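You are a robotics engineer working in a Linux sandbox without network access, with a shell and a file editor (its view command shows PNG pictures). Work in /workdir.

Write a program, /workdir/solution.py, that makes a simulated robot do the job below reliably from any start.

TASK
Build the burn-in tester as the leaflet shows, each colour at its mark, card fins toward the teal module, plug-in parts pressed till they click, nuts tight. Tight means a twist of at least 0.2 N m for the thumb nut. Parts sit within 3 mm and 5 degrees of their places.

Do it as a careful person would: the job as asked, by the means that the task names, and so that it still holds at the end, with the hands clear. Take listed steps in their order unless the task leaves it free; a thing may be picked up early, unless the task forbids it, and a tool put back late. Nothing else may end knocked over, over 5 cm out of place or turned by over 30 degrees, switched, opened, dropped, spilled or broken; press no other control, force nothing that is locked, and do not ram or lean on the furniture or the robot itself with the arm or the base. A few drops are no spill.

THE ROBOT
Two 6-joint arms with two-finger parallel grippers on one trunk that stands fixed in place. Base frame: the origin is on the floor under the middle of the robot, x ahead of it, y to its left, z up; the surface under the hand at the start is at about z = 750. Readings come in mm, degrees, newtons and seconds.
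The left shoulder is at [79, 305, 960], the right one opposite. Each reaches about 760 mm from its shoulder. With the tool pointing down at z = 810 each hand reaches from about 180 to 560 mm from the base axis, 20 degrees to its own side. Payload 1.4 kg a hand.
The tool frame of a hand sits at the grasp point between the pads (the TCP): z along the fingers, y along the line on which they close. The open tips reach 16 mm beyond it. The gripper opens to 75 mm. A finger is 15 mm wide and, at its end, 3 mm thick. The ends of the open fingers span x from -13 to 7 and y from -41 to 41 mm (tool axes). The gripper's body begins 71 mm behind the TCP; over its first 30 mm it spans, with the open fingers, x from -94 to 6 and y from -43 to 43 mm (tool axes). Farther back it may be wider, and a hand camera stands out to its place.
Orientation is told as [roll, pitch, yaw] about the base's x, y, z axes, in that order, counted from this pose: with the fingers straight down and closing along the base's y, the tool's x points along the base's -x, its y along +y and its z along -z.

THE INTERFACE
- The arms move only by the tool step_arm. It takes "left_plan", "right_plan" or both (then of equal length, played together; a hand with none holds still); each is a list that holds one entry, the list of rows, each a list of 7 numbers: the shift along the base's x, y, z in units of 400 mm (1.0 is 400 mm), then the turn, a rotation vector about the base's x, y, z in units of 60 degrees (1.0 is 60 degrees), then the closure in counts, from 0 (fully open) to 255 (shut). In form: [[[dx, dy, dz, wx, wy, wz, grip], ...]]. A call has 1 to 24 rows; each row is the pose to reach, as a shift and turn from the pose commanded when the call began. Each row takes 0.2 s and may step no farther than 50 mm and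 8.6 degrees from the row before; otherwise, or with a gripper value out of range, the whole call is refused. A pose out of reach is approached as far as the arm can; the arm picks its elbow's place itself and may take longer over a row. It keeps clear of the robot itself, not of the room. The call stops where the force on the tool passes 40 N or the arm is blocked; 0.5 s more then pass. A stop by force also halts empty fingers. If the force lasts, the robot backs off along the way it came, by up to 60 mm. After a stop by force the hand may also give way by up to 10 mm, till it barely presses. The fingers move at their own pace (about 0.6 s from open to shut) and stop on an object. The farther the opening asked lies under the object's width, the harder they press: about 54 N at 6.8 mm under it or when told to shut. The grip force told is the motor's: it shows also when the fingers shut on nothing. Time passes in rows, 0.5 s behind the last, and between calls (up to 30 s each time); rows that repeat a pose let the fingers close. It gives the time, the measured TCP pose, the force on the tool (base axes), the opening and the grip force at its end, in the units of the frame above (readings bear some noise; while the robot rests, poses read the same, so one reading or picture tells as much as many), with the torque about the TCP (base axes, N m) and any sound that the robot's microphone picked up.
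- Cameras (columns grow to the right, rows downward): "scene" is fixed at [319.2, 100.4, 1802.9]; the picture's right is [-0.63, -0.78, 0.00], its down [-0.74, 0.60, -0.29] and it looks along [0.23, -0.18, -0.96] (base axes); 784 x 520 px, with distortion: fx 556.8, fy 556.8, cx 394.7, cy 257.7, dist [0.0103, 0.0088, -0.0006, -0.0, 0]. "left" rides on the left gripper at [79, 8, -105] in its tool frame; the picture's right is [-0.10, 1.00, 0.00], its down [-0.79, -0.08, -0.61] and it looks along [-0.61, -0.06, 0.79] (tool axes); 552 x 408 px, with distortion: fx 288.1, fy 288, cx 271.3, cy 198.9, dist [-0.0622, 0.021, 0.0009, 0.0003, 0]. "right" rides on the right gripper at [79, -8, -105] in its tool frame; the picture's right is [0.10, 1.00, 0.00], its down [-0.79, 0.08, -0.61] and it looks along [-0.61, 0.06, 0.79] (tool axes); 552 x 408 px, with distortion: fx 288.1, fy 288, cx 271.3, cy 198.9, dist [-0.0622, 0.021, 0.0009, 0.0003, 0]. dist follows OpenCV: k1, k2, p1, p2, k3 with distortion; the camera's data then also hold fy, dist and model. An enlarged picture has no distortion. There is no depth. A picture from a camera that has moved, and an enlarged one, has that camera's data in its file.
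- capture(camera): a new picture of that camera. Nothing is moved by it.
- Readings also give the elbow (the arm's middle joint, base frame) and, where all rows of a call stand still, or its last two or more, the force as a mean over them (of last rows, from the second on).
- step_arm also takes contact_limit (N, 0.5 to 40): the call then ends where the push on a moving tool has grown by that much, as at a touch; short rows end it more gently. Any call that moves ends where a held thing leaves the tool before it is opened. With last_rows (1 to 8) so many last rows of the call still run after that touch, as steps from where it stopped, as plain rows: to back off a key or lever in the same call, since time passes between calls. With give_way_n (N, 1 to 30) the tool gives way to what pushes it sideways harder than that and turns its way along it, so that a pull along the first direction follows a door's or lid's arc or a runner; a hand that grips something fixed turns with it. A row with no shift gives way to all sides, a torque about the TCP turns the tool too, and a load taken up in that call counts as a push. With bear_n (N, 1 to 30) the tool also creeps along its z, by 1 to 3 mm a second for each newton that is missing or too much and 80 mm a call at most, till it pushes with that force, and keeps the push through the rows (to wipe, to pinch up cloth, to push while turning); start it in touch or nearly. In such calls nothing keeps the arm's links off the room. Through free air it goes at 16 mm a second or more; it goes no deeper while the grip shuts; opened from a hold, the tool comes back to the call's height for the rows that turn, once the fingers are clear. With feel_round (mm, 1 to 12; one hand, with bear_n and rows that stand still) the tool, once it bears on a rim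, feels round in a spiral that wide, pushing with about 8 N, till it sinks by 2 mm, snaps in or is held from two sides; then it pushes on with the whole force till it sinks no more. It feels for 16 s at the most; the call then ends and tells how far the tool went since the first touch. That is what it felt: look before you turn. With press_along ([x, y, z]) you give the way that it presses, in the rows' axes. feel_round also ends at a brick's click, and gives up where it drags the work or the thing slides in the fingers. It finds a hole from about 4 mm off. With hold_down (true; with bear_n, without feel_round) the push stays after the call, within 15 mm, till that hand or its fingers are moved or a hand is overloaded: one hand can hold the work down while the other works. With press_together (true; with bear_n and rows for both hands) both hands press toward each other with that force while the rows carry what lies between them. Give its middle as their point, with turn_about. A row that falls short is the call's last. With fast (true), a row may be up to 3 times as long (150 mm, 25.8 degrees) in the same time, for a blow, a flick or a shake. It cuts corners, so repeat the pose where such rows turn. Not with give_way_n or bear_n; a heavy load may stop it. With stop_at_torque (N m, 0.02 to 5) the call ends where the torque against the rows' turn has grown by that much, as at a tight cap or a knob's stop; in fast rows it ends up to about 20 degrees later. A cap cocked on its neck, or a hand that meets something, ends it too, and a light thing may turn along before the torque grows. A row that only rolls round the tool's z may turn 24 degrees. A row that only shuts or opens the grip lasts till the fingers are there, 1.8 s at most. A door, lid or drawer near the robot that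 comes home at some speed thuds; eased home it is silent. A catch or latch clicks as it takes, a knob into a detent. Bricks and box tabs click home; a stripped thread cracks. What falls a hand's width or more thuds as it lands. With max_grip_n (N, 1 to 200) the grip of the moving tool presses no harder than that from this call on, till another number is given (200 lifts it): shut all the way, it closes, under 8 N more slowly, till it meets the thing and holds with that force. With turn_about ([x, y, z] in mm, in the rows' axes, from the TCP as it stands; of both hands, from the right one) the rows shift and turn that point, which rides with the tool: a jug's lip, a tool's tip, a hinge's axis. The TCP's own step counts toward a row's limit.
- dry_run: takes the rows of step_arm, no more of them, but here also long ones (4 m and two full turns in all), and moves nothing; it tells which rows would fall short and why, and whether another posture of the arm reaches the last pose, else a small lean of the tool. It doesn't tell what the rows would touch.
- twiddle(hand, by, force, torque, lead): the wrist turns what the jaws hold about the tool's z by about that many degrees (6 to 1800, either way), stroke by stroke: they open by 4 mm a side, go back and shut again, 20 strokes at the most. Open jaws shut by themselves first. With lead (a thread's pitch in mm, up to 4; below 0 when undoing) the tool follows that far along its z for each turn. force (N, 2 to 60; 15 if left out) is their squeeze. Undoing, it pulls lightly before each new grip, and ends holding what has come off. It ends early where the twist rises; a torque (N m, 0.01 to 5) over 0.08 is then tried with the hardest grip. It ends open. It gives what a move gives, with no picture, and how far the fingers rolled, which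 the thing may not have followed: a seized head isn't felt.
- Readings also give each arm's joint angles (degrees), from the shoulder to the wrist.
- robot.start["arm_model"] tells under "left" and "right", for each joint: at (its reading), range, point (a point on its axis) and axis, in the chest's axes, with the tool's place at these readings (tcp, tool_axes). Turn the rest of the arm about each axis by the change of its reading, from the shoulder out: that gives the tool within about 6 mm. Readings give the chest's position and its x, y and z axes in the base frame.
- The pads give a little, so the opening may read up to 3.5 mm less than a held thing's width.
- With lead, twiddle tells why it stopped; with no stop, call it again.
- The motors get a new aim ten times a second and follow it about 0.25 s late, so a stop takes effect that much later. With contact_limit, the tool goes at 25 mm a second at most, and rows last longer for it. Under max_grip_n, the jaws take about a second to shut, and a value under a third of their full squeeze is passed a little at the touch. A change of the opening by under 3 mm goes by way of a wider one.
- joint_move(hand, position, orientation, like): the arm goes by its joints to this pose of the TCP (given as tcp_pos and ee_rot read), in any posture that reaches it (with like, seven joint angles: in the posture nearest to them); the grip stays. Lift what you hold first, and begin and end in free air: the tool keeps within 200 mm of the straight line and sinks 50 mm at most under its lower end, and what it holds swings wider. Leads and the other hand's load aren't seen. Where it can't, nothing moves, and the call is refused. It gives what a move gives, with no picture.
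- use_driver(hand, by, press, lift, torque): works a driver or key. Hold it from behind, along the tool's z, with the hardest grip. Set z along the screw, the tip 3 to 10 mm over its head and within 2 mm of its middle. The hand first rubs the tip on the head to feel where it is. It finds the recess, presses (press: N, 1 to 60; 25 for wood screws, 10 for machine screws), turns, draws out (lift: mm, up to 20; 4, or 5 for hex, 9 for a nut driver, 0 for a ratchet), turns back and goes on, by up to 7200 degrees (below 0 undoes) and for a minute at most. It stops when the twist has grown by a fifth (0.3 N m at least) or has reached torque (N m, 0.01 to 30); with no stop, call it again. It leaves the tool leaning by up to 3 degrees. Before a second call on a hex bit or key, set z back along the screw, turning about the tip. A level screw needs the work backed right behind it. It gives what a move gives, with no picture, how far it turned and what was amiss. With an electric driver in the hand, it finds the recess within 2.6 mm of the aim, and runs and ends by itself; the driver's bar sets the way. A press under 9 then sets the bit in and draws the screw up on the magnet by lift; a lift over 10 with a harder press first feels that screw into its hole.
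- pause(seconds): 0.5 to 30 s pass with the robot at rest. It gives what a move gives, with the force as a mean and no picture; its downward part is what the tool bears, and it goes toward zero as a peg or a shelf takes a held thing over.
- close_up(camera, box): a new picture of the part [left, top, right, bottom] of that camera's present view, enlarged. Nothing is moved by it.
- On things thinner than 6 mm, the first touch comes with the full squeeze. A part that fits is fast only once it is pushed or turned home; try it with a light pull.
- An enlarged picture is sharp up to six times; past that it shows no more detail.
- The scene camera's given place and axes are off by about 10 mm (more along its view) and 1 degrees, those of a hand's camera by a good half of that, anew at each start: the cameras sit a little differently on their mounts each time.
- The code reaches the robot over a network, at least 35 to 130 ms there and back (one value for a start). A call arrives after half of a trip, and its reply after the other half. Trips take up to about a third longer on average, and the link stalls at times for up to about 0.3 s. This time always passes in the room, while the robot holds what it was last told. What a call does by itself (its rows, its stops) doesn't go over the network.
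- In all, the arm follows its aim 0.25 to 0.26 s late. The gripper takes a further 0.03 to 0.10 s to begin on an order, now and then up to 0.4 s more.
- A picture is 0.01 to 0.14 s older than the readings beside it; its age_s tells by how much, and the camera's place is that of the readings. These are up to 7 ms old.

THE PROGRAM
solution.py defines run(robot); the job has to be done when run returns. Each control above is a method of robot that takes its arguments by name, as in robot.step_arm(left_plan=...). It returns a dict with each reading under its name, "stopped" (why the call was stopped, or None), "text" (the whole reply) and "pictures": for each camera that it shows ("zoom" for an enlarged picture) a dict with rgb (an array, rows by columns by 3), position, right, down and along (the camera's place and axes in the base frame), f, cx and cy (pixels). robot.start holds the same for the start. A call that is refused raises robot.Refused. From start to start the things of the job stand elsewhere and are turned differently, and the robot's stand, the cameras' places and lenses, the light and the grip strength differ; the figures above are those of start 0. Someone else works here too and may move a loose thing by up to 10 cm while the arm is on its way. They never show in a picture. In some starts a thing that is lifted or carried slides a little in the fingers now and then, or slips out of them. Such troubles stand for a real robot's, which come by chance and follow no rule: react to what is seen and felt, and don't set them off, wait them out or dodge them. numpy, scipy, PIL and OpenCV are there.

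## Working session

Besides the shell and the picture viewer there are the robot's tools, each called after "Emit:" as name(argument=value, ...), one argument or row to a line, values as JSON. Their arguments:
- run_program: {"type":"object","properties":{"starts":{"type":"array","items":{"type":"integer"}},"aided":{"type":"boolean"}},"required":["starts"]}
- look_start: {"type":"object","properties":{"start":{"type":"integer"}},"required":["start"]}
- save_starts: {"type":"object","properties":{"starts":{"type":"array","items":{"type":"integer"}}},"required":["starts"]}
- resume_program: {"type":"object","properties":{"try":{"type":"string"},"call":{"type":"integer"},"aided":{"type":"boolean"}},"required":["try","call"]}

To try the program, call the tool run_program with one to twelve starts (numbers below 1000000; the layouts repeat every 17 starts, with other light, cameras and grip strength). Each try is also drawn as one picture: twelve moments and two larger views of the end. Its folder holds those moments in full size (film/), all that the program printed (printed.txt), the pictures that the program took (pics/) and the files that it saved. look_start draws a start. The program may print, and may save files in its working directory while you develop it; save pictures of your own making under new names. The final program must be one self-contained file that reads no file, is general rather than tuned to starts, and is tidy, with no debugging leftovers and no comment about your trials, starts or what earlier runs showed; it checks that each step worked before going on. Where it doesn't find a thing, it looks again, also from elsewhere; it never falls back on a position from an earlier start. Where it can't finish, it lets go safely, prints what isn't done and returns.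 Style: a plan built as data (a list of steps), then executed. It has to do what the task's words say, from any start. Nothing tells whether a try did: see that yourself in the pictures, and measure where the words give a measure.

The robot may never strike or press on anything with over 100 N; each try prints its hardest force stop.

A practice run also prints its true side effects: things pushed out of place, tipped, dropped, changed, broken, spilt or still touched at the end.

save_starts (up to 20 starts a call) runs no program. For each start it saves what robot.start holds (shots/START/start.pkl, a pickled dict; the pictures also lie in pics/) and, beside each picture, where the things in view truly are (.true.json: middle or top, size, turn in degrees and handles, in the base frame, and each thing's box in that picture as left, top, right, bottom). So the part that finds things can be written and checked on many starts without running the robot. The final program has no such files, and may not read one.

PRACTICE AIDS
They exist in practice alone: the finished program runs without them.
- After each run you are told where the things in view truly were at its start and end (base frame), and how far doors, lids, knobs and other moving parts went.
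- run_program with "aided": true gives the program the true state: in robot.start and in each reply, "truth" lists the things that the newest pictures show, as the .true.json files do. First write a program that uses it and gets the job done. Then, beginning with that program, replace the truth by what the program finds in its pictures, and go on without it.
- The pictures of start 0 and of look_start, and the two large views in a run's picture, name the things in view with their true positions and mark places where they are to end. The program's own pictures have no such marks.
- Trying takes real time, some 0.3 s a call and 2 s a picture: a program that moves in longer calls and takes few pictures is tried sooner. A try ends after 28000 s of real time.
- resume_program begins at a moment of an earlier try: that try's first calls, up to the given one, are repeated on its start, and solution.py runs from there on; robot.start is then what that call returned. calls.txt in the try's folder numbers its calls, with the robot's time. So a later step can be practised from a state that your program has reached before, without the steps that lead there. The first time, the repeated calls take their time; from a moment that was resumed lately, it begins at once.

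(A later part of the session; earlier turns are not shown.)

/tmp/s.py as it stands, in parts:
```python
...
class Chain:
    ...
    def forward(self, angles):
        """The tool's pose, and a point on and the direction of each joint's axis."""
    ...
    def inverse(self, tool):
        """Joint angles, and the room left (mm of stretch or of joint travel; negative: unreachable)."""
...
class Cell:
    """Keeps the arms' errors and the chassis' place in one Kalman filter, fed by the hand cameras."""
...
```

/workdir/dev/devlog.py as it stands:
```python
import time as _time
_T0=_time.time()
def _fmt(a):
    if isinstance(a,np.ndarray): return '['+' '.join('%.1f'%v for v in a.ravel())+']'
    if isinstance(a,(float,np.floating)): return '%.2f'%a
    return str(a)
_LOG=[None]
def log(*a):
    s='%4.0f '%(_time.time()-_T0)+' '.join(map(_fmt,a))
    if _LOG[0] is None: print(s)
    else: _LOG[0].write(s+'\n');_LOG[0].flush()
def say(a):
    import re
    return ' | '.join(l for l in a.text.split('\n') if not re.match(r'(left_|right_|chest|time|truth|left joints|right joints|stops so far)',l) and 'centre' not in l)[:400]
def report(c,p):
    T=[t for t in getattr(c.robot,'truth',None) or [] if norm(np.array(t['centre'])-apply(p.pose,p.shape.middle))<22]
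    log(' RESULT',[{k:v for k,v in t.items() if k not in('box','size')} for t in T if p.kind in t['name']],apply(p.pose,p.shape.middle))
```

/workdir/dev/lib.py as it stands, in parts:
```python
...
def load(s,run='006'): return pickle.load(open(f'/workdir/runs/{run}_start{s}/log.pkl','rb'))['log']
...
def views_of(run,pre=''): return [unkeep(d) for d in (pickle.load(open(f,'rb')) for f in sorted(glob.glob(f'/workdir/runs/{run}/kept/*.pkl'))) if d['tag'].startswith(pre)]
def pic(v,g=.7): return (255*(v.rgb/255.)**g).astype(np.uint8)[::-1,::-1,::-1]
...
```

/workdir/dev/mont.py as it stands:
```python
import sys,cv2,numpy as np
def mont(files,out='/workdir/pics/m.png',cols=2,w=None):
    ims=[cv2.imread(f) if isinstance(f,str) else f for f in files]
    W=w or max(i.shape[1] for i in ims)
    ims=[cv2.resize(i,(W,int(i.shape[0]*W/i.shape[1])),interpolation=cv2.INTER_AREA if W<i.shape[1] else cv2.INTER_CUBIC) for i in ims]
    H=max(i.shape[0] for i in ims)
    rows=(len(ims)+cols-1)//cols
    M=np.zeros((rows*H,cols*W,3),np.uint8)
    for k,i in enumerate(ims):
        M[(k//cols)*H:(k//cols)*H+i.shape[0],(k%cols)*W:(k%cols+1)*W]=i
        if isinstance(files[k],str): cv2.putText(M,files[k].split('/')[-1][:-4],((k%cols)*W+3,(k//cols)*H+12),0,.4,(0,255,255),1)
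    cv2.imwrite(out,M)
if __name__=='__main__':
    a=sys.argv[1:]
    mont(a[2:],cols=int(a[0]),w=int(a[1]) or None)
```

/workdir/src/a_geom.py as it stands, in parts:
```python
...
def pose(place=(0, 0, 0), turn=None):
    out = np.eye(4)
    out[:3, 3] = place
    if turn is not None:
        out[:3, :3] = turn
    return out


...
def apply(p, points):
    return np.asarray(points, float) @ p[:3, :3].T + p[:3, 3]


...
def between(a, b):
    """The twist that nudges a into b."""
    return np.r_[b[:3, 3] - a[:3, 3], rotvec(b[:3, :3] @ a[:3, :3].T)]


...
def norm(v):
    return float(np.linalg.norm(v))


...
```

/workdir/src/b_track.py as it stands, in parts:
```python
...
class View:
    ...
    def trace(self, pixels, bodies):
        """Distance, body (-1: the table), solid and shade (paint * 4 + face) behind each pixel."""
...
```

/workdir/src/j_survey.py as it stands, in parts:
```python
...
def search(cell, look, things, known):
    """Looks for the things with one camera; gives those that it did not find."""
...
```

```bash
cd /workdir; cat > /tmp/body.py <<'E'
from lib import *
import re,ast
st=pickle.load(open('/workdir/shots/0/start.pkl','rb'))
class R: start=st
c=Cell(R);seen=[]
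for f in sorted(glob.glob('/workdir/runs/0[23]*/trace.txt')):
    for l in open(f):
        if "robot's body" not in l: continue
        m=re.search(r"(left|right)_plan': '(\d+) rows.*-> t[\d.]+ (\[.*?\]) (\[.*?\]).*row (\d+): the arm would meet.*short by ([\d.]+)",l)
        if not m: print('?',l[:200]);continue
        h=m[1];T=pose(ast.literal_eval(m[3]),Rotation.from_euler('xyz',ast.literal_eval(m[4]),degrees=True).as_matrix()@DOWN)
        if any(norm(between(T,s))<15 for s in seen): continue
        seen.append(T);a=c.arms[h];q=a.chain.inverse(T)[0];J=a.chain.forward(q)[1]
        print(f[14:26],h[0],m[5],'/',m[2],'tcp',T[:3,3].round(),'cam',apply(T,a.given_camera[:3,3]).round(),'body',apply(T,[(-94,-43,-71),(-94,43,-71),(-94,0,-101)]).round().tolist(),'wr',J[3:].round().tolist()[0:2],q.round())
E
dev/py /tmp/body.py; cat /tmp/feas.txt | cut -c1-260 | tail -n +4
```

```text
031_start41/ r 3 / 3 tcp [ 337. -133.  786.] cam [ 224. -134.  854.] body [[394.0, -182.0, 886.0], [401.0, -96.0, 887.0], [387.0, -139.0, 914.0]] wr [[297.0, -146.0, 1027.0], [347.0, -113.0, 968.0]] [ 33.  19. 131.  12. 102.  35.]
031_start45/ r 3 / 3 tcp [332.  85. 787.] cam [217.  71. 850.] body [[390.0, 38.0, 888.0], [388.0, 124.0, 893.0], [377.0, 79.0, 918.0]] wr [[293.0, 58.0, 1028.0], [325.0, 107.0, 968.0]] [ 57.  45.  88.  31. 108.  54.]
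033_start19/ r 4 / 5 tcp [223. -74. 875.] cam [ 229.  -68. 1007.] body [[152.0, 29.0, 876.0], [102.0, -41.0, 877.0], [113.0, 4.0, 901.0]] wr [[118.0, 26.0, 1053.0], [121.0, 41.0, 971.0]] [ 80.  24. 116.  58. 122. -60.]
033_start19/ r 17 / 18 tcp [300. 175. 878.] cam [ 259.  182. 1003.] body [[187.0, 215.0, 842.0], [189.0, 129.0, 842.0], [163.0, 171.0, 859.0]] wr [[136.0, 150.0, 1009.0], [145.0, 208.0, 948.0]] [  80.   53.   77.   34.  143. -109.]
033_start24/ r 6 / 8 tcp [ 312. -237.  811.] cam [ 287. -221.  940.] body [[235.0, -141.0, 788.0], [191.0, -215.0, 783.0], [193.0, -167.0, 805.0]] wr [[164.0, -175.0, 957.0], [200.0, -132.0, 895.0]] [  50.   22.  162.  -17.  138. -104.]
033_start24/ r 4 / 5 tcp [ 294. -224.  834.] cam [ 267. -209.  962.] body [[218.0, -127.0, 809.0], [174.0, -201.0, 804.0], [175.0, -153.0, 826.0]] wr [[153.0, -155.0, 979.0], [178.0, -115.0, 910.0]] [ 57.  14. 159.   1. 140. -93.]
033_start26/ r 20 / 24 tcp [ 222. -435.  923.] cam [ 139. -348.  977.] body [[207.0, -508.0, 1024.0], [275.0, -457.0, 1034.0], [230.0, -473.0, 1055.0]] wr [[156.0, -391.0, 1154.0], [207.0, -440.0, 1108.0]] [-43. -31. 142.  40.  88.  12.]
033_start26/ r 3 / 6 tcp [ 214. -428.  944.] cam [ 129. -339.  994.] body [[196.0, -498.0, 1046.0], [264.0, -447.0, 1057.0], [218.0, -463.0, 1077.0]] wr [[142.0, -378.0, 1172.0], [194.0, -428.0, 1129.0]] [-44. -37. 140.  46.  89.  12.]
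033_start26/ r 3 / 5 tcp [ 202. -419.  966.] cam [ 116. -330. 1011.] body [[181.0, -487.0, 1070.0], [249.0, -435.0, 1082.0], [202.0, -450.0, 1101.0]] wr [[123.0, -362.0, 1190.0], [175.0, -414.0, 1150.0]] [-45. -43. 138.  51.  88.  11.]
3 lane 26 -> y-70 mo:r30/21$6 mo:r30/24$6 re:r28/12$0 re:[r28/50@380,110 $0]l28/12$0 fa:l60/40$28 fa:l60/44$51 ba:[r23/0c-21@380,-340 $0]r22/0$10 nu:[r24/45@380,-310 $0]r24/0$6 nu:{r10/0c-64}[r24/48@380,110 $0]l24/0$6 17s
4 lane 2 -> y-15 mo:r30/24$6 mo:r30/24$6 re:r28/12$0 re:r28/24$22 fa:l60/30$9 fa:l60/30$15 ba:[r23/12c-21@530,-160 $0]r22/12$10 nu:[r24/50@440,-310 $0]r24/0$6 nu:[r24/50@380,170 $0]l24/0$6 14s
5 lane 21 -> y-48 mo:r30/21$6 mo:r30/24$6 re:r28/12$0 re:r28/21$4 fa:l60/30$11 fa:l60/35$17 ba:[r23/12c-19@350,-370 $0]r22/0$10 nu:[r24/50@320,-310 $0]r24/0$6 nu:[r24/52@500,140 $0]l24/0$6 13s
6 lane 33 -> y-42 mo:r30/21$6 mo:r30/24$6 re:r28/12$0 re:r28/21$6 fa:l60/40$14 fa:l60/48$41 ba:[r23/6c-21@320,-340 $0]r22/0$10 nu:[r24/45@320,-310 $0]r24/0$6 nu:[r24/50@320,140 $0]l24/0$6 11s
7 lane 14 -> y-33 mo:r30/21$6 mo:r30/24$6 re:r28/12$0 re:r28/24$11 fa:l60/30$9 fa:l60/35$18 ba:[r23/24c-16@560,-130 $0]r22/12$36 nu:[r24/44@440,-310 $0]r24/0$6 nu:[r24/52@320,170 $0]l24/0$6 15s
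8 lane 25 -> y-74 mo:r30/21$6 mo:r30/24$6 re:r28/18$3 re:r28/21$25 fa:l60/40$15 fa:l60/35$17 ba:[r23/6c-16@380,-340 $0]r22/0$10 nu:[r24/39@380,-310 $0]r24/0$6 nu:[r24/50@380,110 $0]l24/0$6 12s
9 lane 28 -> y-69 mo:r30/21$6 mo:r30/24$6 re:r28/12$0 re:r28/21$5 fa:l60/40$15 fa:l60/40$20 ba:[r23/12c-21@380,-340 $0]r22/0$10 nu:[r24/46@350,-310 $0]r24/0$6 nu:[r24/46@380,110 $0]l24/0$6 11s
```

```bash
cd /workdir/runs; grep -n -E "lane|lag|gaps|TROUBLE|locate fuse strip|gripped|STEP [2-4] " 031_start36/log.txt | cut -c1-170 | head -30; for s in 38 39 40 41 42 43 44 45 46 47 48; do echo == $s; grep -E "lane|TROUBLE" 031_start$s/log.txt | cut -c1-130 | head -6; done; grep -h "lane" 030_start*/log.txt 033_start*/log.txt 029_start*/log.txt | tr '\n' ';'
```

```text
28: 103 #### STEP 2 find the parts
33: 148   locate fuse strip 0.40 0.37 0.34 282 [638.9 -378.0 -0.3 0.1 -0.2 -11.2]
34: 155   locate fuse strip 0.40 0.37 0.35 297 [639.9 -373.5 -0.3 -0.0 -0.2 -11.3]
35: 163   locate fuse strip 0.40 0.37 0.34 291 [638.9 -379.0 -0.5 0.1 -0.2 -11.2]
46: 201 #### STEP 3 draw the chassis within reach
48: 201 lane 28.93 28.93 0
55: 220 gaps [10.6, 10.6] [0.7 -0.0 -0.0]
56: 230 lag [8.5 0.5 -0.0] [array([ 5.2, -3.2, -2.4]), array([ 9.4,  3.2, -5.1])]
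67: 307   locate fuse strip 0.48 0.37 0.36 286 [639.8 -373.6 -0.2 0.0 -0.2 -11.3]
68: 315   locate fuse strip 0.40 0.37 0.35 297 [639.9 -373.5 -0.3 0.0 -0.2 -11.3]
69: 323   locate fuse strip 0.40 0.37 0.36 299 [639.9 -373.5 -0.3 0.0 -0.2 -11.3]
78: 356 #### STEP 4 fit module 2 of 2
91: 369  gripped [1.4 -0.4 0.1 0.0 -0.3 0.1] 29.00
121: 420  gripped [2.5 -0.2 2.0 0.3 -0.4 -0.1] 29.00
155: 474  gripped [-0.2 0.8 -0.3 -0.1 0.2 0.1] 27.10
184: 517  gripped [1.9 0.6 0.9 0.1 -0.1 -0.0] 27.10
218: 576  gripped [0.7 -0.1 0.5 -0.2 0.1 -0.1] 59.20
254: 632  gripped [0.9 1.1 -0.3 0.0 -0.0 0.2] 14.10
300: 712  gripped [0.7 0.7 0.2 -0.0 0.1 -0.3] 11.20
332: 771  gripped [-0.2 0.8 0.1 -0.0 -0.1 0.1] 11.20
368: 838  gripped [-0.6 -0.6 -0.1 0.2 -0.3 -0.2] 11.20
400: 899  gripped [-0.0 1.1 -0.2 0.3 -0.0 -0.0] 11.20
434: 958  gripped [1.2 -0.1 0.4 0.2 0.1 -0.1] 11.20
458:1004 TROUBLE fit fuse 5 of 5 no hand can bring a fuse to its seat
464:1038   locate fuse strip 0.48 0.37 0.35 290 [639.8 -373.5 -0.1 0.0 -0.2 -11.3]
465:1041   locate fuse strip 0.40 0.37 0.35 290 [638.7 -379.0 -0.1 0.1 -0.2 -11.2]
466:1045   locate fuse strip 0.40 0.37 0.36 291 [639.9 -373.5 -0.4 -0.0 -0.2 -11.3]
470:1054 TROUBLE fit fuse 5 of 5 no hand can bring a fuse to its seat
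474:1087   locate fuse strip 0.48 0.37 0.36 300 [640.0 -373.5 -0.5 -0.0 -0.2 -11.3]
475:1091   locate fuse strip 0.40 0.37 0.36 295 [638.7 -378.8 -0.1 0.2 -0.2 -11.2]
== 38
 171 lane 2.75 9.85 15
1428 TROUBLE fit bar 1 of 1 the bar slipped out of the fingers
1478 TROUBLE fit bar 1 of 1 no hand can bring a bar to its seat
1516 TROUBLE fit bar 1 of 1 no hand can bring a bar to its seat
1552 TROUBLE fit bar 1 of 1 no hand can bring a bar to its seat
== 39
 172 lane 20.91 20.91 0
 285 TROUBLE fit module 2 of 2 the teal module has moved
1409 TROUBLE fit nut 2 of 2 the right arm was stopped on its way
1415 TROUBLE fit nut 2 of 2 the right arm was stopped on its way
1419 TROUBLE fit nut 2 of 2 the right arm was stopped on its way
1424 TROUBLE fit nut 2 of 2 the right arm was stopped on its way
== 40
 163 lane 35.22 35.22 0
 483 TROUBLE fit relay 1 of 2 the fingers missed the relay
 546 TROUBLE fit relay 1 of 2 the relay has moved
 612 TROUBLE fit relay 1 of 2 the fingers missed the relay
 674 TROUBLE fit relay 1 of 2 the relay has moved
1526 TROUBLE fit bar 1 of 1 the bar slipped out of the fingers
== 41
 212 lane 15.64 15.64 0
== 42
 178 lane 26.04 26.04 0
2066 TROUBLE tighten nut 1 of 2 the fingers missed the nut
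2379 TROUBLE tighten nut 1 of 2 the fingers missed the nut
== 43
 175 lane 30.53 30.53 0
1925 TROUBLE tighten nut 1 of 2 the chassis is not where it was
== 44
 182 lane 29.53 29.53 0
== 45
 186 lane -14.88 -3.65 35
 363 TROUBLE fit module 2 of 2 the teal module has moved
2338 TROUBLE tighten nut 1 of 2 the fingers missed the nut
== 46
 173 lane 33.53 33.53 0
== 47
 171 lane 31.43 31.43 0
1763 TROUBLE fit nut 1 of 2 the right arm was stopped on its way
== 48
 172 lane 37.81 37.81 0
 168 lane 15.02 15.02 0; 168 lane 26.14 26.14 0; 163 lane 29.39 29.39 0; 153 lane 29.04 29.04 0; 160 lane -14.79 -3.49 25; 149 lane 35.26 35.26 0; 160 lane 31.16 31.16 0; 158 lane 37.46 37.46 0; 160 lane 28.35 28.35 0; 154 lane 28.31 28.31 0; 160 lane 4.92 9.85 15; 160 lane 26.57 26.57 0; 103 lane 3.05 9.85 15; 106 lane 3.35 9.85 15; 110 lane 2.69 9.85 15;  95 lane 35.61 35.61 0; 108 lane 15.49 15.49 0;  96 lane 29.50 29.50 0;  99 lane -14.77 -3.32 25; 110 lane 35.16 35.16 0; 111 lane 31.05 31.05 0; 101 lane 37.23 37.23 0; 152 lane 3.11 9.85 15; 138 lane 3.85 9.85 15; 142 lane 25.92 25.92 0; 144 lane 2.64 9.85 15; 144 lane 21.47 21.47 0; 135 lane 35.59 35.59 0;
```

```bash
cd /workdir; ls runs/031_start36 runs/031_start36/film; cat dev/devlog.py; cat dev/feas2.py
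```

```text
runs/031_start36:
calls.txt
ck_0.pkl
ck_1.pkl
ck_10.pkl
ck_11.pkl
ck_12.pkl
ck_13.pkl
ck_14.pkl
ck_15.pkl
ck_16.pkl
ck_2.pkl
ck_3.pkl
ck_4.pkl
ck_5.pkl
ck_6.pkl
ck_7.pkl
ck_8.pkl
ck_9.pkl
ck_fail15.pkl
ck_fail16.pkl
film
film.png
kept
log.txt
pics
printed.txt
solution.py
trace.txt

runs/031_start36/film:
00_0s.png
01_39s.png
02_54s.png
03_93s.png
04_129s.png
05_166s.png
06_238s.png
07_298s.png
08_409s.png
09_539s.png
10_578s.png
11_626s.png
import time as _time
_T0=_time.time()
def _fmt(a):
    if isinstance(a,np.ndarray): return '['+' '.join('%.1f'%v for v in a.ravel())+']'
    if isinstance(a,(float,np.floating)): return '%.2f'%a
    return str(a)
_LOG=[None]
def log(*a):
    s='%4.0f '%(_time.time()-_T0)+' '.join(map(_fmt,a))
    if _LOG[0] is None: print(s)
    else: _LOG[0].write(s+'\n');_LOG[0].flush()
def say(a):
    import re
    return ' | '.join(l for l in a.text.split('\n') if not re.match(r'(left_|right_|chest|time|truth|left joints|right joints|stops so far)',l) and 'centre' not in l)[:400]
def report(c,p):
    T=[t for t in getattr(c.robot,'truth',None) or [] if norm(np.array(t['centre'])-apply(p.pose,p.shape.middle))<22]
    log(' RESULT',[{k:v for k,v in t.items() if k not in('box','size')} for t in T if p.kind in t['name']],apply(p.pose,p.shape.middle))
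from feas import *
f=lambda g:'%s%d/%d%s'%(g.arm.side[0],g.width,g.tilt,'c%d'%g.cant if g.cant else '')
def trial(s,kind,li,rng):
    c=world(s);c.put(c.chassis,find_lane(c)[1][-1]);A=list(c.arms.values());i=int(rng.integers(len(SEATS[kind])))
    for k,seats in SEATS.items():
        for j in reversed(range(len(seats))):
            p=[p for p in c.of_kind(k) if p.holder is not c.chassis and(k not in c.marks or p.paint==c.marks[k][j])][0];seat=pose(seats[j])
            if (k,j)==(kind,i): break
            p.holder,p.slot=c.chassis,seat;c.put(c.chassis,c.chassis.pose)
        if k==kind: break
    o=p.pose[:2,3];p.holder=None;p.astray=True
    while True:
        spot=o+(c.chassis.pose[:2,3]-o)*rng.random()+rng.normal(0,40,2);p.pose=p.handiest(flat(*spot,rng.random()*360)@p.lies[li])
        if clearance(shifted(p.pose,Z*6)[:3,3]+p.shape.points@p.pose[:3,:3].T,c.obstacles(p))>5: break
    arms=turning_arms(c,seat) if kind=='nut' else A;t=time.time();o='%d %s lie%d at %d,%d y%d: '%(s,kind,li,*spot,np.degrees(np.arctan2(p.pose[1,1],p.pose[0,1])))
    for _ in range(6):
        goal=Station(c.chassis.pose@seat,p.entry+25,7,21*(kind not in('bar','nut')))
        cost,g=best_grasp(grasps_of(p,arms),[Station(p.pose),goal],c.obstacles(p))
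        if g: o+=f(g)+"$%d"%cost;break
        g,place=plan_staging(c,p,arms,goal)
        if g: o+="["+f(g)+"@%d,%d up%s]"%(*place[:2,3],''.join('%d'%v for v in place[2,:3].round()));p.pose=place;continue
        g=kind=='nut' and plan_dragging(c,p)
        if not g: o+='FAIL';break
        o+='{'+f(g)+'}';d=np.r_[g.arm.chain.base-p.pose[:2,3],0];p.pose=shifted(p.pose,55*d/norm(d))
    else: o+='LOOP'
    print(o,'%.0fs'%(time.time()-t),flush=True)
if __name__=='__main__':
    rng=np.random.default_rng(int(sys.argv[1]))
    for kind in sys.argv[3:]:
        for li in range(len(KINDS[kind].lies)):
            for _ in range(int(sys.argv[2])): trial(int(rng.integers(17)),kind,li,rng)
```

```bash
cd /workdir/runs; awk '$1>=460 && $1<=740' 031_start40/log.txt | grep -v -E "miss |locate" | cut -c1-170 | head -40; echo; grep -B12 -A3 "missed the nut" 031_start42/log.txt | grep -v "miss " | cut -c1-150 | head -50
```

```text
 464 == stage relay right 30 0 [320.0 140.0 0.0 -0.0 -0.0 -105.0]
 476 inspect relay right 0.29 44 [0.8 -5.3 1.8 0.0 -0.0 -1.2]
 479 inspect relay right 0.58 101 [-1.1 -7.6 -1.6 -0.3 0.1 -1.2]
 482  at [0.6 0.4 0.9 0.2 -0.2 -0.0] [1.7 -0.4 0.7]
 483  gripped [-1.2 -0.5 -1.2 -0.1 0.1 0.2] 20.20
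 483 TROUBLE fit relay 1 of 2 the fingers missed the relay
 534 == stage relay right 24 0 [320.0 140.0 0.0 -0.0 -0.0 -105.0]
 543 inspect relay right 0.38 58 [0.5 -3.6 -0.5 0.1 0.1 -3.9]
 546 inspect relay right 0.54 99 [-1.2 -2.0 1.0 0.1 0.0 -21.6]
 546 TROUBLE fit relay 1 of 2 the relay has moved
 591 == stage relay right 30 0 [320.0 140.0 0.0 -0.0 -0.0 -105.0]
 601 inspect relay right 0.38 74 [1.3 -6.5 1.2 0.4 -0.3 -1.2]
 604 inspect relay right 0.58 106 [-0.8 -8.7 -1.3 -0.2 0.1 -1.3]
 607  at [1.1 0.7 1.2 -0.0 -0.1 -0.2] [1.3 -0.6 2.0]
 608   resync right [0.1 1.8 4.0 -0.0 -0.0 -0.3] [1.9 0.1 1.7 -0.1 -0.4 0.2]
 612  gripped [0.3 0.2 1.0 -0.0 -0.2 0.3] 19.90
 612 TROUBLE fit relay 1 of 2 the fingers missed the relay
 618   resync right [-1.3 -2.2 -3.9 -0.1 0.7 -0.0] [-0.8 -0.1 -3.8 0.0 0.2 0.3]
 660 == stage relay right 24 0 [320.0 140.0 0.0 -0.0 -0.0 -105.0]
 670 inspect relay right 0.41 60 [0.6 -3.6 0.8 -0.0 0.1 -4.3]
 674 inspect relay right 0.54 94 [-1.0 -2.5 0.7 0.2 0.0 -23.2]
 674 TROUBLE fit relay 1 of 2 the relay has moved
 674 CHECKPOINT fail7 220
 681 #### STEP 8 fit fan 2 of 2
 681 CHECKPOINT 8 225
 681 ==  fan left 60 40 14.00
 687 inspect fan left 1.00 129 [2.2 -0.7 -0.3 0.4 0.1 -0.1]
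 691  at [-1.7 -0.4 0.9 -0.2 0.0 -0.3] [-6.4 -0.4 0.5]
 696  gripped [0.5 0.5 1.4 0.1 -0.0 0.3] 59.10
 698  lifted 59.10
 706  in hand 1.00 162 [-0.5 0.4 -0.2 -0.2 -0.0 0.3]
 707 left chassis 0.91 661 [1.4 -0.4 1.4 -0.1 -0.0 -0.0] 2.38
 714  in hand 0.75 130 [1.6 1.7 -2.3 -1.0 0.8 -0.1]
 715 left chassis 0.77 121 [-0.6 -0.9 1.8 -0.1 0.6 0.1] 8.93
 718  settled [0.0 0.0 0.0] [0.4 0.1 18.8 0.2 0.0 -0.0]
 721  in [1.1 -0.8 14.7 -0.0 -0.7 -0.1] [2.9 -4.3 6.2]
 727  in hand 0.78 127 [-0.5 0.5 -0.2 -0.4 -0.1 0.2]
 727 left chassis 0.74 122 [0.3 0.3 1.0 -0.1 0.3 0.3] 6.84
 733   resync left [0.5 -0.9 4.5 0.0 -0.4 -0.0] [1.2 -0.3 2.4 -0.3 -0.3 0.1]
 734  settled [-0.8 0.0 0.0] [-0.8 -0.4 20.3 -0.0 -0.2 0.0]

1969  RESULT [] [410.5 1.2 845.6]
1969 #### STEP 24 tighten nut 1 of 2
1969 CHECKPOINT 24 655
1978 right chassis 0.80 363 [0.0 0.5 0.1 0.0 0.1 0.2] 0.72
2000  stroke 0 [2.8 -2.2 -1.0 0.1 -1.2 0.4] 23.60 None
2024  stroke 1 [2.5 -1.3 -0.6 0.0 -1.2 0.3] 23.60 None
2044  stroke 2 [2.1 -1.3 -0.7 0.1 -1.3 -0.0] 23.60 None
2066  stroke 3 [3.4 18.4 -1.5 1.6 -5.6 141.6] 0.00 stopped in row 5 (right hand): the held thing left the tool; the commanded pose is now the measured
2066 TROUBLE tighten nut 1 of 2 the fingers missed the nut
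2080   resync right [1.2 5.6 0.9 1.1 -0.6 0.1] [0.0 0.0 0.0 0.0 0.0 0.0]
2093   locate chassis 0.91 0.88 0.92 665 [396.7 -76.8 -0.5 -0.1 0.0 -1.9]
--
2138  stroke 0 [2.9 -2.1 -0.6 -1.0 0.3 -0.0] 23.60 None
2156  stroke 1 [1.4 -0.8 0.3 -0.8 0.1 -0.1] 23.60 None
2172  stroke 2 [2.4 -0.6 0.5 -0.4 0.2 -0.3] 24.70 None
2188  stroke 3 [1.7 -1.4 -0.5 -1.0 0.2 -0.2] 25.10 None
2224  stroke 4 [2.2 -1.0 0.1 -0.7 0.3 -0.0] 24.30 None
2270  stroke 5 [2.1 -0.6 -0.1 -0.5 0.1 -0.1] 23.60 None
2315  stroke 6 [3.4 -2.1 -0.1 -1.1 0.1 -0.0] 23.60 None
2348  stroke 7 [3.5 1.2 -0.3 -0.6 -0.3 88.2] 23.60 stopped in row 18 (right hand): the torque grew by the amount asked; the commanded pose is now the 
2352   twist 32.88 [0.3 -0.1 -0.1] [-2.7 -2.8 0.5] 22.80
2356   eased 32.88 [-0.1 0.0 0.1] [3.4 2.6 0.3] 22.80 
2379  stroke 8 [-8.3 16.8 -3.2 3.1 -4.5 156.9] 0.00 stopped in row 9 (right hand): the held thing left the tool; the commanded pose is now the measure
2379 TROUBLE tighten nut 1 of 2 the fingers missed the nut
2390   resync right [0.7 0.1 -1.0 0.2 0.1 -0.2] [0.0 0.0 0.0 0.0 0.0 0.0]
2405   locate chassis 0.91 0.89 0.91 665 [396.8 -76.8 -0.5 -0.1 0.0 -2.0]
```

```bash
cd /workdir; cat > /tmp/fanpics.py <<'E'
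from lib import *
ims=[]
for s in (18,19,23,24,29,30):
    vs=views_of('033_start%d'%s,'examine fan')
    for v in vs[:2]:
        t=[q for q in (v.d.get('truth') or []) if 'fan' in q['name']]
        print(s,[{k:q[k] for k in q if k not in('box','name')} for q in t][:2])
        ims.append(cv2.resize(pic(v,.4),(368,272)))
rows=[np.hstack(ims[i:i+4]) for i in range(0,len(ims)//4*4,4)]
cv2.imwrite('/workdir/pics/m.png',np.vstack(rows))
E
dev/py /tmp/fanpics.py | cut -c1-330; grep -h "^ *[0-9]* inspect \(relay\|.* module\)" runs/03[01]*/log.txt | awk '{print $(NF-7)}' | sort -n | awk '{a[NR]=$1} END{for(i=1;i<=20;i++) printf a[i]" "; print "... median",a[int(NR/2)],NR}'
```

```text
18 [{'centre': [483.0, -59.0, 793.0], 'size': [60.0, 15.0, 60.0], 'yaw': -89.0, 'tilt': 0, 'foot_top_z': [763.0, 823.0]}, {'centre': [611.0, 184.0, 765.0], 'size': [60.0, 15.0, 60.0], 'yaw': -77.0, 'tilt': 103, 'foot_top_z': [750.0, 780.0]}]
18 [{'centre': [483.0, -59.0, 793.0], 'size': [60.0, 15.0, 60.0], 'yaw': -89.0, 'tilt': 0, 'foot_top_z': [763.0, 823.0]}, {'centre': [611.0, 184.0, 765.0], 'size': [60.0, 15.0, 60.0], 'yaw': -77.0, 'tilt': 103, 'foot_top_z': [750.0, 780.0]}]
19 [{'centre': [539.0, 46.0, 757.0], 'size': [60.0, 15.0, 60.0], 'yaw': -73.0, 'tilt': 90, 'foot_top_z': [750.0, 765.0]}, {'centre': [677.0, 154.0, 784.0], 'size': [60.0, 15.0, 60.0], 'yaw': -57.0, 'tilt': 0, 'foot_top_z': [754.0, 814.0]}]
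19 [{'centre': [539.0, 46.0, 757.0], 'size': [60.0, 15.0, 60.0], 'yaw': -73.0, 'tilt': 90, 'foot_top_z': [750.0, 765.0]}, {'centre': [677.0, 154.0, 784.0], 'size': [60.0, 15.0, 60.0], 'yaw': -57.0, 'tilt': 0, 'foot_top_z': [754.0, 814.0]}]
23 [{'centre': [483.0, -75.0, 793.0], 'size': [60.0, 15.0, 60.0], 'yaw': -89.0, 'tilt': 0, 'foot_top_z': [763.0, 823.0]}, {'centre': [560.0, 73.0, 757.0], 'size': [60.0, 15.0, 60.0], 'yaw': -79.0, 'tilt': 90, 'foot_top_z': [750.0, 765.0]}]
23 [{'centre': [483.0, -75.0, 793.0], 'size': [60.0, 15.0, 60.0], 'yaw': -89.0, 'tilt': 0, 'foot_top_z': [763.0, 823.0]}, {'centre': [560.0, 73.0, 757.0], 'size': [60.0, 15.0, 60.0], 'yaw': -79.0, 'tilt': 90, 'foot_top_z': [750.0, 765.0]}]
24 [{'centre': [507.0, -4.0, 771.0], 'size': [60.0, 15.0, 60.0], 'yaw': -96.0, 'tilt': 59, 'foot_top_z': [750.0, 793.0]}, {'centre': [636.0, 140.0, 784.0], 'size': [60.0, 15.0, 60.0], 'yaw': -80.0, 'tilt': 0, 'foot_top_z': [754.0, 814.0]}]
24 [{'centre': [507.0, -4.0, 771.0], 'size': [60.0, 15.0, 60.0], 'yaw': -96.0, 'tilt': 59, 'foot_top_z': [750.0, 793.0]}, {'centre': [636.0, 140.0, 784.0], 'size': [60.0, 15.0, 60.0], 'yaw': -80.0, 'tilt': 0, 'foot_top_z': [754.0, 814.0]}]
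29 [{'centre': [470.0, -118.0, 793.0], 'size': [60.0, 15.0, 60.0], 'yaw': -91.0, 'tilt': 1, 'foot_top_z': [763.0, 823.0]}, {'centre': [567.0, -12.0, 757.0], 'size': [60.0, 15.0, 60.0], 'yaw': -89.0, 'tilt': 90, 'foot_top_z': [750.0, 765.0]}]
29 [{'centre': [470.0, -118.0, 793.0], 'size': [60.0, 15.0, 60.0], 'yaw': -91.0, 'tilt': 1, 'foot_top_z': [763.0, 823.0]}, {'centre': [567.0, -12.0, 757.0], 'size': [60.0, 15.0, 60.0], 'yaw': -89.0, 'tilt': 90, 'foot_top_z': [750.0, 765.0]}]
30 [{'centre': [581.0, 24.0, 780.0], 'size': [60.0, 15.0, 60.0], 'yaw': 94.0, 'tilt': 90, 'foot_top_z': [750.0, 810.0]}, {'centre': [466.0, -126.0, 793.0], 'size': [60.0, 15.0, 60.0], 'yaw': -94.0, 'tilt': 1, 'foot_top_z': [763.0, 823.0]}]
30 [{'centre': [581.0, 24.0, 780.0], 'size': [60.0, 15.0, 60.0], 'yaw': 94.0, 'tilt': 90, 'foot_top_z': [750.0, 810.0]}, {'centre': [466.0, -126.0, 793.0], 'size': [60.0, 15.0, 60.0], 'yaw': -94.0, 'tilt': 1, 'foot_top_z': [763.0, 823.0]}]
0.11 0.15 0.21 0.29 0.32 0.38 0.38 0.41 0.43 0.54 0.54 0.58 0.58 0.60 0.62 0.62 0.65 0.67 0.69 0.71 ... median 0.88 116
```

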